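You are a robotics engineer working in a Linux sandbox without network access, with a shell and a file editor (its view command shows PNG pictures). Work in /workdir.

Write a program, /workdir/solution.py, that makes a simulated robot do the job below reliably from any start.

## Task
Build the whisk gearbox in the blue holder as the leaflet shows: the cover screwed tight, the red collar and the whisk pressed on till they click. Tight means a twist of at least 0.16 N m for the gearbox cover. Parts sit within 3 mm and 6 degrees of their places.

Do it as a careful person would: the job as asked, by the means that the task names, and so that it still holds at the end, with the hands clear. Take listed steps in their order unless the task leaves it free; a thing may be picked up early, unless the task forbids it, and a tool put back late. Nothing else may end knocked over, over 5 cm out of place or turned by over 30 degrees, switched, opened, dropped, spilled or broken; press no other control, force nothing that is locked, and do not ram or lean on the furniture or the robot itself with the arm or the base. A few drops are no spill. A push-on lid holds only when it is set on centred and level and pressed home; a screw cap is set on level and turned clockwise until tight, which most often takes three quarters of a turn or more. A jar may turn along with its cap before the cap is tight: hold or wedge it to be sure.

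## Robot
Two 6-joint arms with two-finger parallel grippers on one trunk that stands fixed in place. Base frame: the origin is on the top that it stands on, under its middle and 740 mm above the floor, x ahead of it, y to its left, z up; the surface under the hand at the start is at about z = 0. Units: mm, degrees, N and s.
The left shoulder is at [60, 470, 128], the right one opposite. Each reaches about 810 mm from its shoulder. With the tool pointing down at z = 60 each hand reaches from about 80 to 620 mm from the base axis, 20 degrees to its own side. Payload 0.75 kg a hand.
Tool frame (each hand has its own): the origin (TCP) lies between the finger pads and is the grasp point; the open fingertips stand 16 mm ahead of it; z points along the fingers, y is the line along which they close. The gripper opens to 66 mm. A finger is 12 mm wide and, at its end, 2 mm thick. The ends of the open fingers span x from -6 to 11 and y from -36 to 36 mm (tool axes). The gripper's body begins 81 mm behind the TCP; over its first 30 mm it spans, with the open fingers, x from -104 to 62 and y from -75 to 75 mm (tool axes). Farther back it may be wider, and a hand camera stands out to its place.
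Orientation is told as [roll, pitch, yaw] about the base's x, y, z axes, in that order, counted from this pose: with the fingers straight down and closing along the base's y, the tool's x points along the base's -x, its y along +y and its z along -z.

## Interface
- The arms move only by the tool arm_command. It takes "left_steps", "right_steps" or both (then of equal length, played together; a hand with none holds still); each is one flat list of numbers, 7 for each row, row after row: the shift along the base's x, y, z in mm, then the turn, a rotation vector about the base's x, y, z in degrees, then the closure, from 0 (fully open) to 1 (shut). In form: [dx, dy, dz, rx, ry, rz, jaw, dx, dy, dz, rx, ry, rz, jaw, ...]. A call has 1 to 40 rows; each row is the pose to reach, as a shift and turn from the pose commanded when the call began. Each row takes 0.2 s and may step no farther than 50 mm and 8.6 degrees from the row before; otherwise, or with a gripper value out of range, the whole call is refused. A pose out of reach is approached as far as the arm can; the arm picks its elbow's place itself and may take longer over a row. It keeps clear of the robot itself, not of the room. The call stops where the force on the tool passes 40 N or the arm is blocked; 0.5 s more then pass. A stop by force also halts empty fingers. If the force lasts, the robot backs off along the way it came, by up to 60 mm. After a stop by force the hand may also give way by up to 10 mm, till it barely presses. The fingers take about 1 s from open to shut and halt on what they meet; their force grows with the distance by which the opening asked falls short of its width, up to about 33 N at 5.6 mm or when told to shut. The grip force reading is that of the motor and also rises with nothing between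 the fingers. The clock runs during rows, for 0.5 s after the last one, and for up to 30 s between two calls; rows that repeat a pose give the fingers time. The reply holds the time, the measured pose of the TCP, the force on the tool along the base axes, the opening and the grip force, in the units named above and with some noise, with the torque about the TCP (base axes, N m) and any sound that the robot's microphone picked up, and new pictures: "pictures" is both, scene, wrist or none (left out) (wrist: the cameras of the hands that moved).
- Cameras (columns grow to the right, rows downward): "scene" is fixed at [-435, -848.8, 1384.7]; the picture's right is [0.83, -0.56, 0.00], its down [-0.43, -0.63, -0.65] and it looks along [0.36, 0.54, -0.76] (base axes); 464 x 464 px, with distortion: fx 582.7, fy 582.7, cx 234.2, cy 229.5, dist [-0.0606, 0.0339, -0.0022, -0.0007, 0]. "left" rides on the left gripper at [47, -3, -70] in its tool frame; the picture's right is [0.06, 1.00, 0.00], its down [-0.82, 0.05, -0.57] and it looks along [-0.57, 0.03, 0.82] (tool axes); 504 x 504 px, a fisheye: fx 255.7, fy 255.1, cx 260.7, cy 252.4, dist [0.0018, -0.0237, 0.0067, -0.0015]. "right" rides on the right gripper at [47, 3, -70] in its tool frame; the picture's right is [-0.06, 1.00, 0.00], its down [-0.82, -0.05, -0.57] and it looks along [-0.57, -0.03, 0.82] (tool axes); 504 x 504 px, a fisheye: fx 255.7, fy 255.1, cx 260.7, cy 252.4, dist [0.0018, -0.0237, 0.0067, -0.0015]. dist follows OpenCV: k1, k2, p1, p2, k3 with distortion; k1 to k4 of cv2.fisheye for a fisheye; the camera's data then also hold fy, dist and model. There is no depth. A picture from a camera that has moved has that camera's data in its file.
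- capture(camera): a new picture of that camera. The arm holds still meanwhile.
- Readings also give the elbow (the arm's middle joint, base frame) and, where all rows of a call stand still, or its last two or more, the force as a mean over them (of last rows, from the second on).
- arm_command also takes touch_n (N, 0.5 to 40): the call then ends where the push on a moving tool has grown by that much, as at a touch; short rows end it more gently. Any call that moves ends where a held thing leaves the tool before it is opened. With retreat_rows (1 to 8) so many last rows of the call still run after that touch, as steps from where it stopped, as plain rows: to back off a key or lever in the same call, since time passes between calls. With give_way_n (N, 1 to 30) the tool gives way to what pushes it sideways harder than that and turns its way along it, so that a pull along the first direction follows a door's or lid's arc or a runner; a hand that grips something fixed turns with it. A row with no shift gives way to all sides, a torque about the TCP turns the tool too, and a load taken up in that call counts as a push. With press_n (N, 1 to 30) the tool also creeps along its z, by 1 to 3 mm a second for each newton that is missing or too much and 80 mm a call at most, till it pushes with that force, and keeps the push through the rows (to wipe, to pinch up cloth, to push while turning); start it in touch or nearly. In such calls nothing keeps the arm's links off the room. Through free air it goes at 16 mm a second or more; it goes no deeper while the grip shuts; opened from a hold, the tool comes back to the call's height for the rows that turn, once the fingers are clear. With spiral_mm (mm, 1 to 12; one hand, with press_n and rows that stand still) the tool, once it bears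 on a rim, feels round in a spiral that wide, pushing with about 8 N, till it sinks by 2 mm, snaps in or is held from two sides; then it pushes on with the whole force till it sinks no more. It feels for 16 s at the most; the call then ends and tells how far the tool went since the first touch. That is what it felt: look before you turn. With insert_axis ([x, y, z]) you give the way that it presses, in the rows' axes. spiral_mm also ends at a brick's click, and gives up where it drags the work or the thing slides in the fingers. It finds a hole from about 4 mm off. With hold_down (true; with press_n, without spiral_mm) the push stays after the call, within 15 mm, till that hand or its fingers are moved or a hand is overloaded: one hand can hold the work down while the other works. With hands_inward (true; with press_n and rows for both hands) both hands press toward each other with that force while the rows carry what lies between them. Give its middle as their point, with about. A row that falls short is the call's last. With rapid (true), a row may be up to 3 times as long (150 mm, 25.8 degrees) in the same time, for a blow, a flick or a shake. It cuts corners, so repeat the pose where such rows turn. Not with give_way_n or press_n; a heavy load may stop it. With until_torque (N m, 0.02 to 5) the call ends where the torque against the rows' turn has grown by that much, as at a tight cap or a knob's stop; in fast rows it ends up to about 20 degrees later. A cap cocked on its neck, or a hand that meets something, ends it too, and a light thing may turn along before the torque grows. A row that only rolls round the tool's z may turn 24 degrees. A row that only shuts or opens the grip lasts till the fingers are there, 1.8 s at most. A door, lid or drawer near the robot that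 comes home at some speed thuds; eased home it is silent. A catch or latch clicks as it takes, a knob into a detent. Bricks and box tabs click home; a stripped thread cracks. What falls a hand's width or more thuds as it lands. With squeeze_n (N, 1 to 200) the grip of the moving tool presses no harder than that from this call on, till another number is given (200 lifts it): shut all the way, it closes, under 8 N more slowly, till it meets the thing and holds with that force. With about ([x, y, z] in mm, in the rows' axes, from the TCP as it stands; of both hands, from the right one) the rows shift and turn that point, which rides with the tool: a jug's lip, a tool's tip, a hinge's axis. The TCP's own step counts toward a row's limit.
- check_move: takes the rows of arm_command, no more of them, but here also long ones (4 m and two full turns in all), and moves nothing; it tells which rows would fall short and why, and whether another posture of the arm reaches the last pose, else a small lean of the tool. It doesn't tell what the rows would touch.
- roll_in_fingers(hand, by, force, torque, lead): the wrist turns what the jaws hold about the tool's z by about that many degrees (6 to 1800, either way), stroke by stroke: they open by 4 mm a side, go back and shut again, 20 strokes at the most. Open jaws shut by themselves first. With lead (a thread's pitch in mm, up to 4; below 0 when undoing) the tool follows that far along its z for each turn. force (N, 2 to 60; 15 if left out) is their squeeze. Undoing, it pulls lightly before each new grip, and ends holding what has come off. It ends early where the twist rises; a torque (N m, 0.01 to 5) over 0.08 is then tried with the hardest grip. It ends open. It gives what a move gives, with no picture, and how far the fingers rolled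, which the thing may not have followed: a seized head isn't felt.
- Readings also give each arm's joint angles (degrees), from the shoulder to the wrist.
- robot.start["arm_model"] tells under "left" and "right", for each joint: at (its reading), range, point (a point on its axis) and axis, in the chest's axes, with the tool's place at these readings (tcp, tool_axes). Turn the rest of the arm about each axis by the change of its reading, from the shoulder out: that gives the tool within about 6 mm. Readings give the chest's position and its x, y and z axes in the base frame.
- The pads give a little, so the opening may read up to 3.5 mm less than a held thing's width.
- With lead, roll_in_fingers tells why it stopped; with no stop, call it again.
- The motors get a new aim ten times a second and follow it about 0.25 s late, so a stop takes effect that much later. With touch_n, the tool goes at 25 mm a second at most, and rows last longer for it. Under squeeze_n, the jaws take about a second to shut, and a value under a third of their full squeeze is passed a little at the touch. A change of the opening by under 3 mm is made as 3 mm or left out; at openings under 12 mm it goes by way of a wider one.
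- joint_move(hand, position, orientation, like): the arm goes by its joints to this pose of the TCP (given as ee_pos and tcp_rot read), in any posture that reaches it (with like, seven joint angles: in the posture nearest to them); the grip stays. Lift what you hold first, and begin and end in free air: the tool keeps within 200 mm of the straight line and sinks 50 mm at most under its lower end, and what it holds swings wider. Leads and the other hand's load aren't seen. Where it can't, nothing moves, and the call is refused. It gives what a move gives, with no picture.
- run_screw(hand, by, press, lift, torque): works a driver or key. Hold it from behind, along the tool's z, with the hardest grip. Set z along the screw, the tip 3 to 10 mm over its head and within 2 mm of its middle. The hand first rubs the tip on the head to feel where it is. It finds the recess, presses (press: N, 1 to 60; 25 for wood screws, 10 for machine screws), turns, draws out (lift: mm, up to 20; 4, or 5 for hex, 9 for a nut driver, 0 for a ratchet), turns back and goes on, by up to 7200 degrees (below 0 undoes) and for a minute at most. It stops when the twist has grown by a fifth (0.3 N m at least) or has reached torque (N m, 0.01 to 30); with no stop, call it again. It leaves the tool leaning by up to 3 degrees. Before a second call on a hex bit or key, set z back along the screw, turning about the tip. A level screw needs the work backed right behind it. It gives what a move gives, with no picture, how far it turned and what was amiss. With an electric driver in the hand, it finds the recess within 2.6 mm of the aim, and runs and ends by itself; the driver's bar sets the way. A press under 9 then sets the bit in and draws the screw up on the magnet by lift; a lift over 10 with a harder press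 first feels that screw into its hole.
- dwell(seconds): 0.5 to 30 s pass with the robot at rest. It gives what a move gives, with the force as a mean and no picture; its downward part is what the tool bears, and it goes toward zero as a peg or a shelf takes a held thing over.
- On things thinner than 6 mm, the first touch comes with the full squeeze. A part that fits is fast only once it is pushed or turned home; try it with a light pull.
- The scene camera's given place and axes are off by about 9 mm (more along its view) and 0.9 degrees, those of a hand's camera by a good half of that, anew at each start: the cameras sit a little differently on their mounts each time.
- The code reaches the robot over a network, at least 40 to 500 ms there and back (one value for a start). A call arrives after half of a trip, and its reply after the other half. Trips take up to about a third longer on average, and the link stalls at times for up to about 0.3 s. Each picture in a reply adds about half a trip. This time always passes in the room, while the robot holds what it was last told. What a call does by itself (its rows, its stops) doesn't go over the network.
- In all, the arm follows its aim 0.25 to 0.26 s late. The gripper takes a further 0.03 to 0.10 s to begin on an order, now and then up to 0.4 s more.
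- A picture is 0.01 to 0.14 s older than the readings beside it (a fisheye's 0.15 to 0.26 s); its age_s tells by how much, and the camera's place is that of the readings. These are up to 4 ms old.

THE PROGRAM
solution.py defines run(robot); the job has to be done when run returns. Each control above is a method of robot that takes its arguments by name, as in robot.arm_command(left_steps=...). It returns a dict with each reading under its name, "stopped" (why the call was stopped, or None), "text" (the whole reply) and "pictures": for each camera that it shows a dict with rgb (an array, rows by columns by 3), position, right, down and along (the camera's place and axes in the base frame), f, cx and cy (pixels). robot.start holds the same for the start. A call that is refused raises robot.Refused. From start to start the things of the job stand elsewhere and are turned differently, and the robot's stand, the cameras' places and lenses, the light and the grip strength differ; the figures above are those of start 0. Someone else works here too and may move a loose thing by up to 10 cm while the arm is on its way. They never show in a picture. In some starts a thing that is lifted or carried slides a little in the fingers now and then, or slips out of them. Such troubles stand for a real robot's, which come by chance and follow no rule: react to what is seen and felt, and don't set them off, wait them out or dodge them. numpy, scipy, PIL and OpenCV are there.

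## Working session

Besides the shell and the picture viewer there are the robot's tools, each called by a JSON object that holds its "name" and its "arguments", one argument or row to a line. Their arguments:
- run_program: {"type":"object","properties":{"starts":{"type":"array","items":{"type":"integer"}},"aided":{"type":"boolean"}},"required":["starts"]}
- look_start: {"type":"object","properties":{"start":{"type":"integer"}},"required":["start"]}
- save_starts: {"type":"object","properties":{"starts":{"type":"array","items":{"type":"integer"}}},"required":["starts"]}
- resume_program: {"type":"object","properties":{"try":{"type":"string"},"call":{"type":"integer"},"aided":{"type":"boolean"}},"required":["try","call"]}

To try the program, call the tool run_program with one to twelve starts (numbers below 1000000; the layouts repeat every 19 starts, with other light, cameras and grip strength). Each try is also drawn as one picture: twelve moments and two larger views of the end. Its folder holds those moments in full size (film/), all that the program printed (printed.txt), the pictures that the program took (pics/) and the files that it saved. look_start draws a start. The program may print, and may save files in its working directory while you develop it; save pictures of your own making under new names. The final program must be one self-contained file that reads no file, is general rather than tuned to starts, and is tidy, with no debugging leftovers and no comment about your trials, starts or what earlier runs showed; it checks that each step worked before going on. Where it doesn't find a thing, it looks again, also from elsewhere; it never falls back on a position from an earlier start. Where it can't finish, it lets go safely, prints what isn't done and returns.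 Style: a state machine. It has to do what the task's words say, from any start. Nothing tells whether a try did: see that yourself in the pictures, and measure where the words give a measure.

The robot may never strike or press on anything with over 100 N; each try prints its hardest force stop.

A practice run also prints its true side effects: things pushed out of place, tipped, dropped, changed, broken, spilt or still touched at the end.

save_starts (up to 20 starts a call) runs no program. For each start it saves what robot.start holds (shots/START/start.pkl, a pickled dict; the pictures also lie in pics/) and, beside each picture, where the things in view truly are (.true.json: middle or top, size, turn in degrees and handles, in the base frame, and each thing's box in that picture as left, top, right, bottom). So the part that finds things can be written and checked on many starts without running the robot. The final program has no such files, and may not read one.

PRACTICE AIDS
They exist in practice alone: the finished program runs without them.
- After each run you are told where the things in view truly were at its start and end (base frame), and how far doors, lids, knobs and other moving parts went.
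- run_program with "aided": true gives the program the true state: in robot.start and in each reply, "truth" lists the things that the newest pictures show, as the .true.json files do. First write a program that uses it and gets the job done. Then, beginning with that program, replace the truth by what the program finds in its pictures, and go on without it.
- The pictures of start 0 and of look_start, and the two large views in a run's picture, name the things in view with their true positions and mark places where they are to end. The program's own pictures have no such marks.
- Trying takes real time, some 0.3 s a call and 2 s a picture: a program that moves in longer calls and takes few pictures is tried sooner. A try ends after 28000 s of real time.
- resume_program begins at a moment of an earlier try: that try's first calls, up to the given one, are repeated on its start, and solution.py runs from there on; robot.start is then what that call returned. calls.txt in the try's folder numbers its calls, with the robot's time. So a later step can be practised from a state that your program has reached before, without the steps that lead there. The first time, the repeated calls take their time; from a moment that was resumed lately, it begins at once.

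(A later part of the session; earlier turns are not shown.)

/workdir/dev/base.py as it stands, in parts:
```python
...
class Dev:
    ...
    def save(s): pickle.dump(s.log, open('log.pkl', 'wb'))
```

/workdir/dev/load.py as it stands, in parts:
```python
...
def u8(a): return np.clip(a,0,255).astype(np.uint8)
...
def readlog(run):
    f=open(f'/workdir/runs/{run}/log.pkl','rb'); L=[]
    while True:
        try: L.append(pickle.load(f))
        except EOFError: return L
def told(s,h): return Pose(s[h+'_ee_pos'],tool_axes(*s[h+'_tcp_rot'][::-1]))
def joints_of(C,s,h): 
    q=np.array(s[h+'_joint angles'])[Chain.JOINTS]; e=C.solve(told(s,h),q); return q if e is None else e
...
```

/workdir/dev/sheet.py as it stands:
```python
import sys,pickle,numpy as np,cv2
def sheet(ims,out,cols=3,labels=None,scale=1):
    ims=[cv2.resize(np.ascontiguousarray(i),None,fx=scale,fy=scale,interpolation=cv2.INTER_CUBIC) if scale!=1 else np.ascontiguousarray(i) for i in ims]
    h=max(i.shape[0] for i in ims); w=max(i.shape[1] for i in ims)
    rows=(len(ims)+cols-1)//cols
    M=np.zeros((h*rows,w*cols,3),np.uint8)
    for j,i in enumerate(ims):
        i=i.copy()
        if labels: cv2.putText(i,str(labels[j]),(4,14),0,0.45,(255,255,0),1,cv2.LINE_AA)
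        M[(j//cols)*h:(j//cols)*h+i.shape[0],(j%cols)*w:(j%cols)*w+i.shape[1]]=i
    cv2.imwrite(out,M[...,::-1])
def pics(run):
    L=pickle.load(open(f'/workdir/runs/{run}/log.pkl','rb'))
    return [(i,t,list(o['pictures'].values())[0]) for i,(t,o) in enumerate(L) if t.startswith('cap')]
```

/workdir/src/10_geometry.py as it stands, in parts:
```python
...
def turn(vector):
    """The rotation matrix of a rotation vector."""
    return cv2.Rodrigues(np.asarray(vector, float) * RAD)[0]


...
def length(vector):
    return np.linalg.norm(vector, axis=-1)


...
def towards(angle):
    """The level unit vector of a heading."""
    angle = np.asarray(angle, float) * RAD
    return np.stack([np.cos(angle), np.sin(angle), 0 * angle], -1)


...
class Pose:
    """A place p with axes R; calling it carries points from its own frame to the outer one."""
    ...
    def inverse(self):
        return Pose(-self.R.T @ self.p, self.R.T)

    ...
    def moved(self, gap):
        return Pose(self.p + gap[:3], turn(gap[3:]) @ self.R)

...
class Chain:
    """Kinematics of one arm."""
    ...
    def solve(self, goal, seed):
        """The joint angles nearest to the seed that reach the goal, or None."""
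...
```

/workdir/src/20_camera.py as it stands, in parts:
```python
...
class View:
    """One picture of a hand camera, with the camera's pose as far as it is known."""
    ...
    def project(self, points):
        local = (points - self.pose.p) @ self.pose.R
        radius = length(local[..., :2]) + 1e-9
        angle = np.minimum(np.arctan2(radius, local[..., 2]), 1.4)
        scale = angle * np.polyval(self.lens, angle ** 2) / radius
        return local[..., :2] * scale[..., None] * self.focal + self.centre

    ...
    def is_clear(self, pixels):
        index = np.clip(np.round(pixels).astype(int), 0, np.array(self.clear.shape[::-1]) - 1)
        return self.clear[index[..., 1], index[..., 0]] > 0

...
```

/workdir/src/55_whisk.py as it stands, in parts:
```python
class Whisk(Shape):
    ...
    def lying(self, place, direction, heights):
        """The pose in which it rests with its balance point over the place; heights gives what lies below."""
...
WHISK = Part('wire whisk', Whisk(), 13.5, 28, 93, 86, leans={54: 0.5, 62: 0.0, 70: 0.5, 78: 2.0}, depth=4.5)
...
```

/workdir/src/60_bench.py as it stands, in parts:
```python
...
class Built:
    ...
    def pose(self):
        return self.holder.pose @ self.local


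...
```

View /workdir/v/a.png

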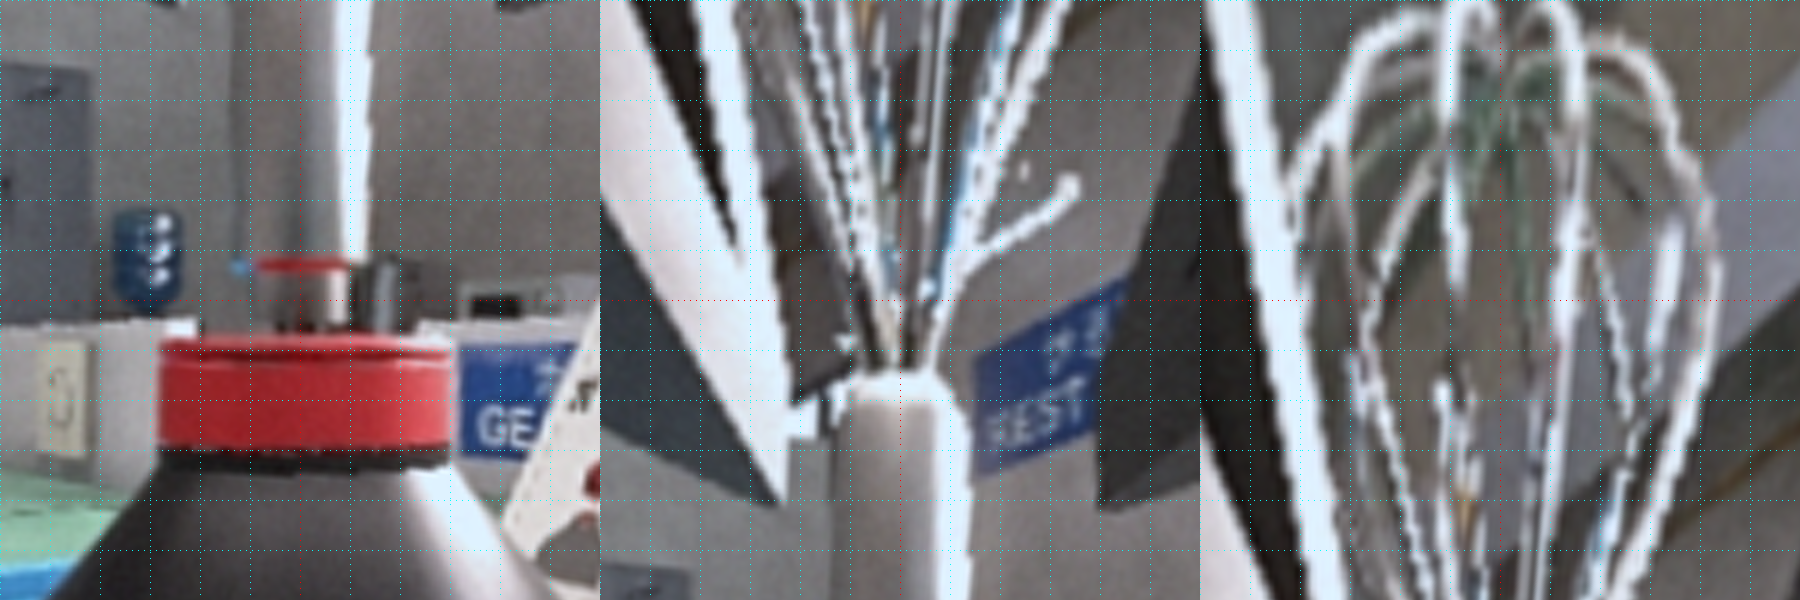

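```bash
cd /workdir; cat > /tmp/a.py <<'E'
import sys; sys.path.insert(0,'/workdir/dev')
from load import *
from PIL import Image
ims=[]
for run in ('014_start4','003_start4'):
  try: L=readlog(run)
  except Exception as e:
    print(e); continue
  if isinstance(L[0],list): L=L[0]
  for rec in L:
    o=rec[-1]
    for h,pic in (o.get('pictures') or {}).items():
        if h=='scene': continue
        v=View(pic,Pose(pic['position'],np.array([pic['right'],pic['down'],pic['along']]).T),np.ones(3))
        p=np.array([225,-57,9.]); u=v.project(p); d=length(v.pose.p-p)
        if v.is_clear(u):
            c=np.clip(u.astype(int),50,454); ims.append((d,cv2.resize(u8(v.rgb[c[1]-50:c[1]+50,c[0]-50:c[0]+50]),None,fx=4,fy=4,interpolation=cv2.INTER_CUBIC))); print(run,round(d),v.pose.p)
ims.sort(key=lambda t:t[0])
Image.fromarray(np.hstack([i for _,i in ims[:4]])).save('v/a.png')
E
python /tmp/a.py
```

```text
014_start4 330 [ 318.7 -194.3  294.4]
014_start4 362 [231.3  72.7 347.3]
014_start4 406 [282.  218.  301.7]
014_start4 334 [ 282.3 -216.7  296.6]
014_start4 416 [179.3 219.1 316.5]
014_start4 346 [ 176.5 -215.9  312.8]
```

View /workdir/v/a.png

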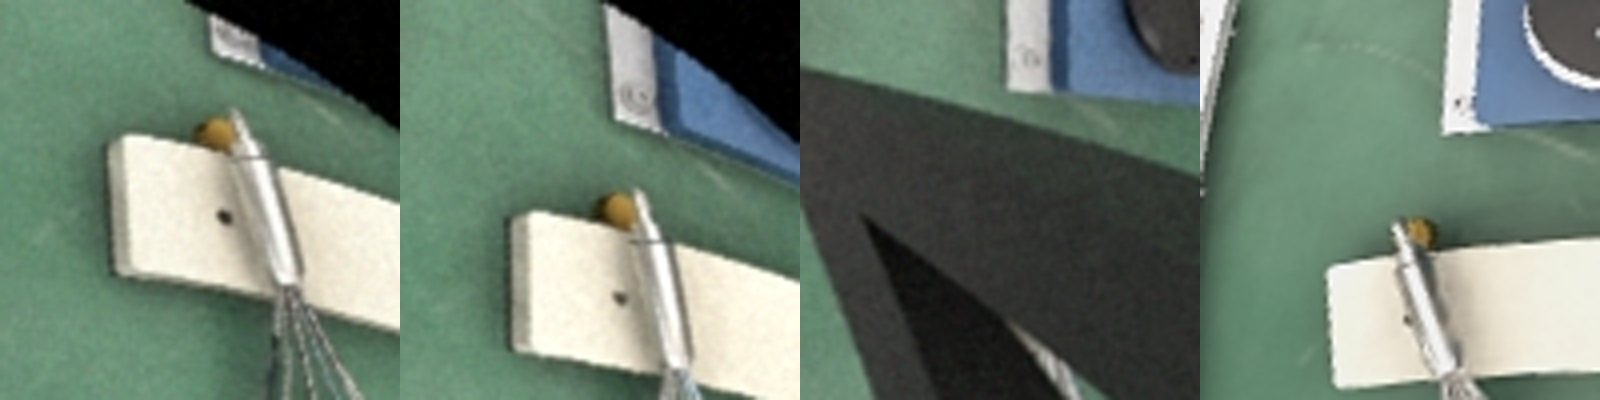

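```bash
cd /workdir; cat > /tmp/a.py <<'E'
import sys; sys.path.insert(0,'/workdir/dev')
from load import *
T={}
for f in sorted(glob.glob('shots/*/pics/*.true.json')):
    s=int(f.split('/')[1])%19
    for t in json.load(open(f))['things']: T.setdefault(s,{}).setdefault(t['name'],t)
for run in sorted(os.listdir('runs')):
    if not os.path.exists(f'runs/{run}/log.pkl') or run<'016' or run>'021': continue
    s=int(run.split('start')[1])%19
    for n,k,o in readlog(run)[:25]:
        for t in o.get('truth') or []: T[s].setdefault(t['name'],t)
print(T[0]['wire whisk'],T[6]['whisk block'])
W=WHISK.shape
for s in sorted(T):
    w,b=T[s]['wire whisk'],T[s].get('whisk block')
    if w['tilt']<45 or (b is None and w['tilt']>85): continue
    B=Pose([*b['centre'][:2],0],turn((b['yaw']+90)*Z)) if b else Pose([999,999,0])
    H=lambda P:18.*(np.abs(B.inverse()(P)[...,:2])<[22,70]).all(-1)
    d=w['yaw']+(90 if False else 0)
    for d in (w['yaw']+90,):
        c=np.array(w['centre'],float); p=W.lying(c-5*towards(d),d,H)
        al=np.arange(140.); on=al[H(c+np.outer(al-70,towards(d)))>0]
        print(s,w['centre'],w['tilt'],w['foot_top_z'],'| model',p(70*Z)[2].round(1),np.degrees(np.arccos(p.R[2,2])).round(1),'on block',on[[0,-1]] if len(on) else None)
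E
python /tmp/a.py; python - <<'E'
import sys,re,collections; sys.path.insert(0,'/workdir/dev')
from load import *
L=readlog('020_start17'); 
for i,(n,k,o) in enumerate(L):
    if n=='check_move' and 'fall short' in o['text']: last=(i,o['text'][:420])
print(last)
E
tail -5 runs/020_start17/out.txt | cut -c1-200
```

```text
{'name': 'wire whisk', 'centre': [388.0, -29.0, 23.0], 'size': [43.0, 43.0, 139.0], 'yaw': -51.0, 'tilt': 94, 'foot_top_z': [-8.0, 55.0], 'box': [53, 114, 132, 220]} {'name': 'whisk block', 'centre': [325.0, -40.0, 9.0], 'size': [140.0, 44.0, 18.0], 'yaw': -90.0, 'tilt': 0, 'foot_top_z': [0.0, 18.0], 'box': [62, 116, 158, 175]}
1 [291.0, -158.0, 15.0] 81 [-25.0, 56.0] | model 15.2 81.2 on block None
2 [358.0, 39.0, 15.0] 81 [-17.0, 48.0] | model 15.2 81.2 on block None
3 [299.0, 115.0, 15.0] 81 [-22.0, 51.0] | model 15.2 81.2 on block None
5 [347.0, -44.0, 24.0] 95 [-8.0, 56.0] | model 24.0 93.2 on block [37. 63.]
6 [175.0, -121.0, 15.0] 81 [-25.0, 56.0] | model 15.2 81.2 on block None
7 [126.0, 12.0, 15.0] 81 [-22.0, 51.0] | model 15.2 81.2 on block None
8 [21.0, -205.0, 15.0] 81 [-23.0, 54.0] | model 15.2 81.2 on block None
9 [401.0, 27.0, 23.0] 93 [-2.0, 48.0] | model 21.1 89.5 on block [0. 5.]
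12 [359.0, 43.0, 23.0] 93 [-6.0, 53.0] | model 23.2 92.0 on block [ 0. 22.]
13 [425.0, -173.0, 15.0] 81 [-23.0, 54.0] | model 15.2 81.2 on block None
16 [346.0, -132.0, 24.0] 94 [-2.0, 50.0] | model 24.0 93.2 on block [ 0. 59.]
17 [317.0, 74.0, 15.0] 81 [-25.0, 56.0] | model 15.2 81.2 on block None
18 [211.0, -14.0, 15.0] 81 [-22.0, 51.0] | model 15.2 81.2 on block None
(56, "left hand would fall short: row 34 (row 34: the arm would meet the robot's body; short by 5.0 mm and 199.0 degrees; another posture of the arm reaches the last pose)")
  47 t 144.2 land       white planet l op 11.5 F[ 1.8 -1.7 10.6] miss[  0.4  -0.6 -11.1] held[ 3.7 -0.  18.9] tilt0.1  TRUE[163.0, 110.0, 40.0] z[36.0, 45.0] tilt0 yaw-90.0 
  50 t 149.5 release    white planet l op 21.7 F[-0.2 -0.2 -5.4] local[13.2 -0.4 36. ] presence0.87 TRUE[162.0, 110.0, 41.0] z[36.0, 45.0] tilt0 yaw-90.0 
  52 t 157.0 approach   white planet l op 30.8 F[ 0.4 -0.7  4.4] at[212.1 344.5   4. ] lean12 presence0.91 TRUE[212.0, 348.0, 9.0] z[4.0, 13.0] tilt0 yaw-90.0 
  55 t 162.8 grasp      white planet l op 12.2 F[0.8 0.  3.2] at[212.3 344.5   4. ] lean12 held[ 3.6  0.  19.5] fit1.00 presence0.91 TRUE[211.0, 348.0, 9.0] z[4.0, 13.0] tilt0 yaw-90.0 
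56 TROUBLE in carry no arm can get there
```

```bash
cd /workdir; cat > /tmp/a.py <<'E'
import sys,re; sys.path.insert(0,'/workdir/dev')
from load import *
np.set_printoptions(precision=1)
for run in sorted(os.listdir('runs')):
    if not os.path.exists(f'runs/{run}/log.pkl') or run<'016': continue
    L=readlog(run); last=L[0][2]
    if 'arm_model' not in last: continue
    C={h:Chain(last,h) for h in('left','right')}
    best={}
    for i,(n,k,o) in enumerate(L):
        if 'left_ee_pos' in o: last=o
        if n!='check_move': continue
        h='left' if 'left_steps' in k else 'right'; R=np.array(k[h+'_steps']).reshape(-1,7)
        P=told(last,h); q=joints_of(C[h],last,h); Q=[]
        for r in R:
            q2=C[h].solve(P.moved(r[:6]),q); q=q if q2 is None else q2; Q.append(q)
        Q=np.array(Q)
        if 'fall short' in o['text']:
            rows=[int(x) for x in re.findall(r'row (\d+):',o['text'])]
            print(run,i,h,len(R),'BAD row',rows[:2],Q[rows[0]-1],P.moved(R[rows[0]-1][:6]).p,'prev',Q[rows[0]-2],o['text'][-130:-50])
        else:
            j=Q[:,0].argmax()
            if Q[j,0]>72: print(run,i,h,'ok',Q[j])
E
python /tmp/a.py | cut -c1-300 | head -50
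```

```text
017_start0 83 right ok [ 76.   -6.4 132.    3.5  53.7  19.4]
017_start0 88 right ok [ 75.   -4.8 132.7   3.2  50.2  19.5]
017_start16 13 left 12 BAD row [11] [77.3 35.8 61.1 -8.6 72.4 48.5] [210.2 -69.5 106.2] prev [76.2 34.4 62.2 -6.8 72.5 40.9]  no clear posture reaches the last pose from here; it does with the tool turned 
017_start16 14 left ok [72.9 30.4 70.5 -1.  63.9 12.8]
017_start16 16 left ok [73.1 29.8 71.5 -1.6 63.5 13.1]
017_start16 29 left ok [72.6 32.7 69.3 -5.  53.9 14.3]
017_start16 38 left ok [72.7 30.9 74.3 -5.8 49.8 15.9]
017_start5 42 left ok [ 75.    2.2 121.9   1.3  55.6  -3.1]
017_start5 49 left ok [ 75.2  -2.2 118.3   1.7  62.4  -2.4]
017_start5 58 left ok [ 78.6 -22.  143.4  -2.1  46.1   3.1]
017_start5 64 left ok [ 76.3 -23.1 139.4   0.7  50.6  -1. ]
017_start5 73 left 17 BAD row [11] [ 77.5 -21.1 140.3   1.2  60.9   1.2] [101.6 264.7  82.9] prev [ 76.6 -17.1 135.5   1.   60.6   1.8] ; no clear posture reaches the last pose from here; it does with the tool turned
017_start5 74 left 17 BAD row [11] [ 76.8 -21.1 140.3   1.8  60.9  14.1] [102.6 265.1  82.9] prev [ 75.9 -17.1 135.5   1.5  60.7  13.5] ; no clear posture reaches the last pose from here; it does with the tool turned
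017_start5 75 left 17 BAD row [11] [ 78.2 -21.2 140.4   0.7  60.7 -11.4] [100.5 264.5  82.9] prev [ 77.2 -17.2 135.6   0.5  60.5  -9.6] s; no clear posture reaches the last pose from here; it does with the tool turne
017_start5 76 left 17 BAD row [11] [ 78.9 -21.4 140.6   0.2  60.6 -24.2] [ 99.4 264.6  83. ] prev [ 77.7 -17.4 135.7   0.1  60.3 -21.1] s; no clear posture reaches the last pose from here; it does with the tool turne
017_start5 77 left 22 BAD row [15] [ 76.8 -29.6 139.    2.5  71.8  28.8] [ 93.7 290.4 119.1] prev [ 76.1 -25.5 134.3   2.2  71.3  26.9]  no clear posture reaches the last pose from here; it does with the tool turned 
017_start5 78 left 22 BAD row [14] [ 79.5 -26.1 134.7  -0.   70.8 -37.4] [ 98.  265.1 128. ] prev [ 78.3 -21.8 130.   -0.1  70.2 -33. ] s; no clear posture reaches the last pose from here; it does with the tool turne
017_start5 79 left 26 BAD row [16] [ 78.7 -21.7 129.6  -0.7  69.6 -55.3] [108.6 236.4 136.8] prev [ 77.8 -18.5 126.1  -0.7  69.3 -50.1] s; no clear posture reaches the last pose from here; it does with the tool turne
017_start5 80 left 17 BAD row [12] [ 74.9 -26.4 146.2   4.   60.5  71.1] [ 95.2 293.5  74.5] prev [ 74.5 -22.3 141.3   3.7  60.3  65.4] s; no clear posture reaches the last pose from here; it does with the tool turne
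017_start5 81 left 22 BAD row [15] [ 75.4 -30.4 139.5   3.4  71.6  57.1] [ 94.7 292.1 119.1] prev [ 74.9 -26.1 134.8   3.1  71.   52.7] ; no clear posture reaches the last pose from here; it does with the tool turned
017_start5 82 left 23 BAD row [15] [ 79.2 -19.2 137.3  -0.9  59.2 -68.7] [106.  243.   89.9] prev [ 78.4 -16.5 134.1  -1.1  59.1 -63.3] ; no clear posture reaches the last pose from here; it does with the tool turned
017_start5 83 left 22 BAD row [15] [ 76.  -29.9 139.2   3.   71.7  42.9] [ 94.3 291.2 119.1] prev [ 75.4 -25.8 134.5   2.7  71.2  39.7] ; no clear posture reaches the last pose from here; it does with the tool turned
017_start5 84 left 17 BAD row [12] [ 74.2 -23.1 142.1   4.   60.1  79.2] [103.7 271.3  82.5] prev [ 73.8 -19.3 137.5   3.7  59.9  72.7] ; no clear posture reaches the last pose from here; it does with the tool turned
020_start0 75 left ok [ 72.3  42.7  58.5 -11.7  89.9 -47.5]
020_start0 85 left ok [ 72.6  42.   49.  -11.9  99.6 -48.8]
020_start16 13 left ok [72.9 30.6 70.2 -0.9 64.2 12.7]
020_start16 15 left ok [73.3 30.7 70.  -2.1 64.7 12.8]
020_start16 21 right ok [ 72.5  55.6  40.9 -36.   94.  -75.2]
020_start16 44 left 26 BAD row [24] [73.2 58.8 17.5 -8.9 99.  63.9] [264.  -92.2 101.7] prev [73.2 58.8 17.5 -8.9 99.  63.9] ll short: row 24 (row 24: the arm is stretched; short by 4.0 mm and 3.0 degrees;
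020_start16 45 left ok [72.9 52.2 31.5 -8.4 89.1 56.5]
020_start16 55 left ok [73.4 52.3 37.1 -8.4 86.4 57.6]
020_start17 11 left ok [ 73.2  -2.6 101.1  -5.4  81.1 -46.1]
020_start17 13 left ok [ 73.3  -6.9 123.9   2.4  49.3 -19.7]
020_start17 15 left ok [ 73.2  -5.6 123.    1.3  49.4 -19.3]
020_start17 19 right ok [ 73.1  46.2  42.5  16.1  86.2 -75.4]
020_start17 21 right ok [ 72.4  47.1  40.7  17.2  87.9 -75.4]
020_start17 23 left ok [ 74.2  -1.3 148.5  49.3  50.3  46.9]
020_start17 28 left ok [ 73.4 -16.8 141.8  38.   64.6  66. ]
020_start17 56 left 38 BAD row [34] [  73.     9.   103.1    0.7   77.1 -141.1] [160.6 133.2 105.1] prev [  72.     7.5  104.6    0.4   76.4 -135.7] (row 34: the arm would meet the robot's body; short by 5.0 mm and 199.0 degrees;
020_start5 44 left ok [ 74.   14.5 116.9   4.1  60.   10.1]
020_start5 51 left ok [ 73.1   4.7 109.5   4.4  75.3   9.5]
020_start5 61 left ok [ 74.2  -7.2 148.9   9.8  27.1 -40.1]
020_start5 80 left ok [ 72.3  39.4  55.2  -7.1  92.4 -50.7]
020_start5 88 left ok [ 72.4  40.6  56.2  -6.9  90.3 -50.1]
022_start0 32 left ok [ 72.3  41.8  51.8 -11.5  97.6 -47.5]
022_start0 44 left ok [ 72.7  41.8  51.5 -11.8  97.7 -52.6]
028_start0 8 right 38 BAD row [32] [ 58.6   1.8 126.4   8.8  -5.    0.8] [308.3 -68.5 131.5] prev [ 57.2  -0.2 125.6 -33.5   3.5  45. ] he arm can't take that pose from this posture; short by 13.0 mm and 4.0 degrees;
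028_start0 9 right ok [ 73.8  16.6 129.8  26.1 -45.   -8.9]
029_start0 4 right ok [ 75.5   5.3 137.2  27.1 -46.4 -10.6]
```

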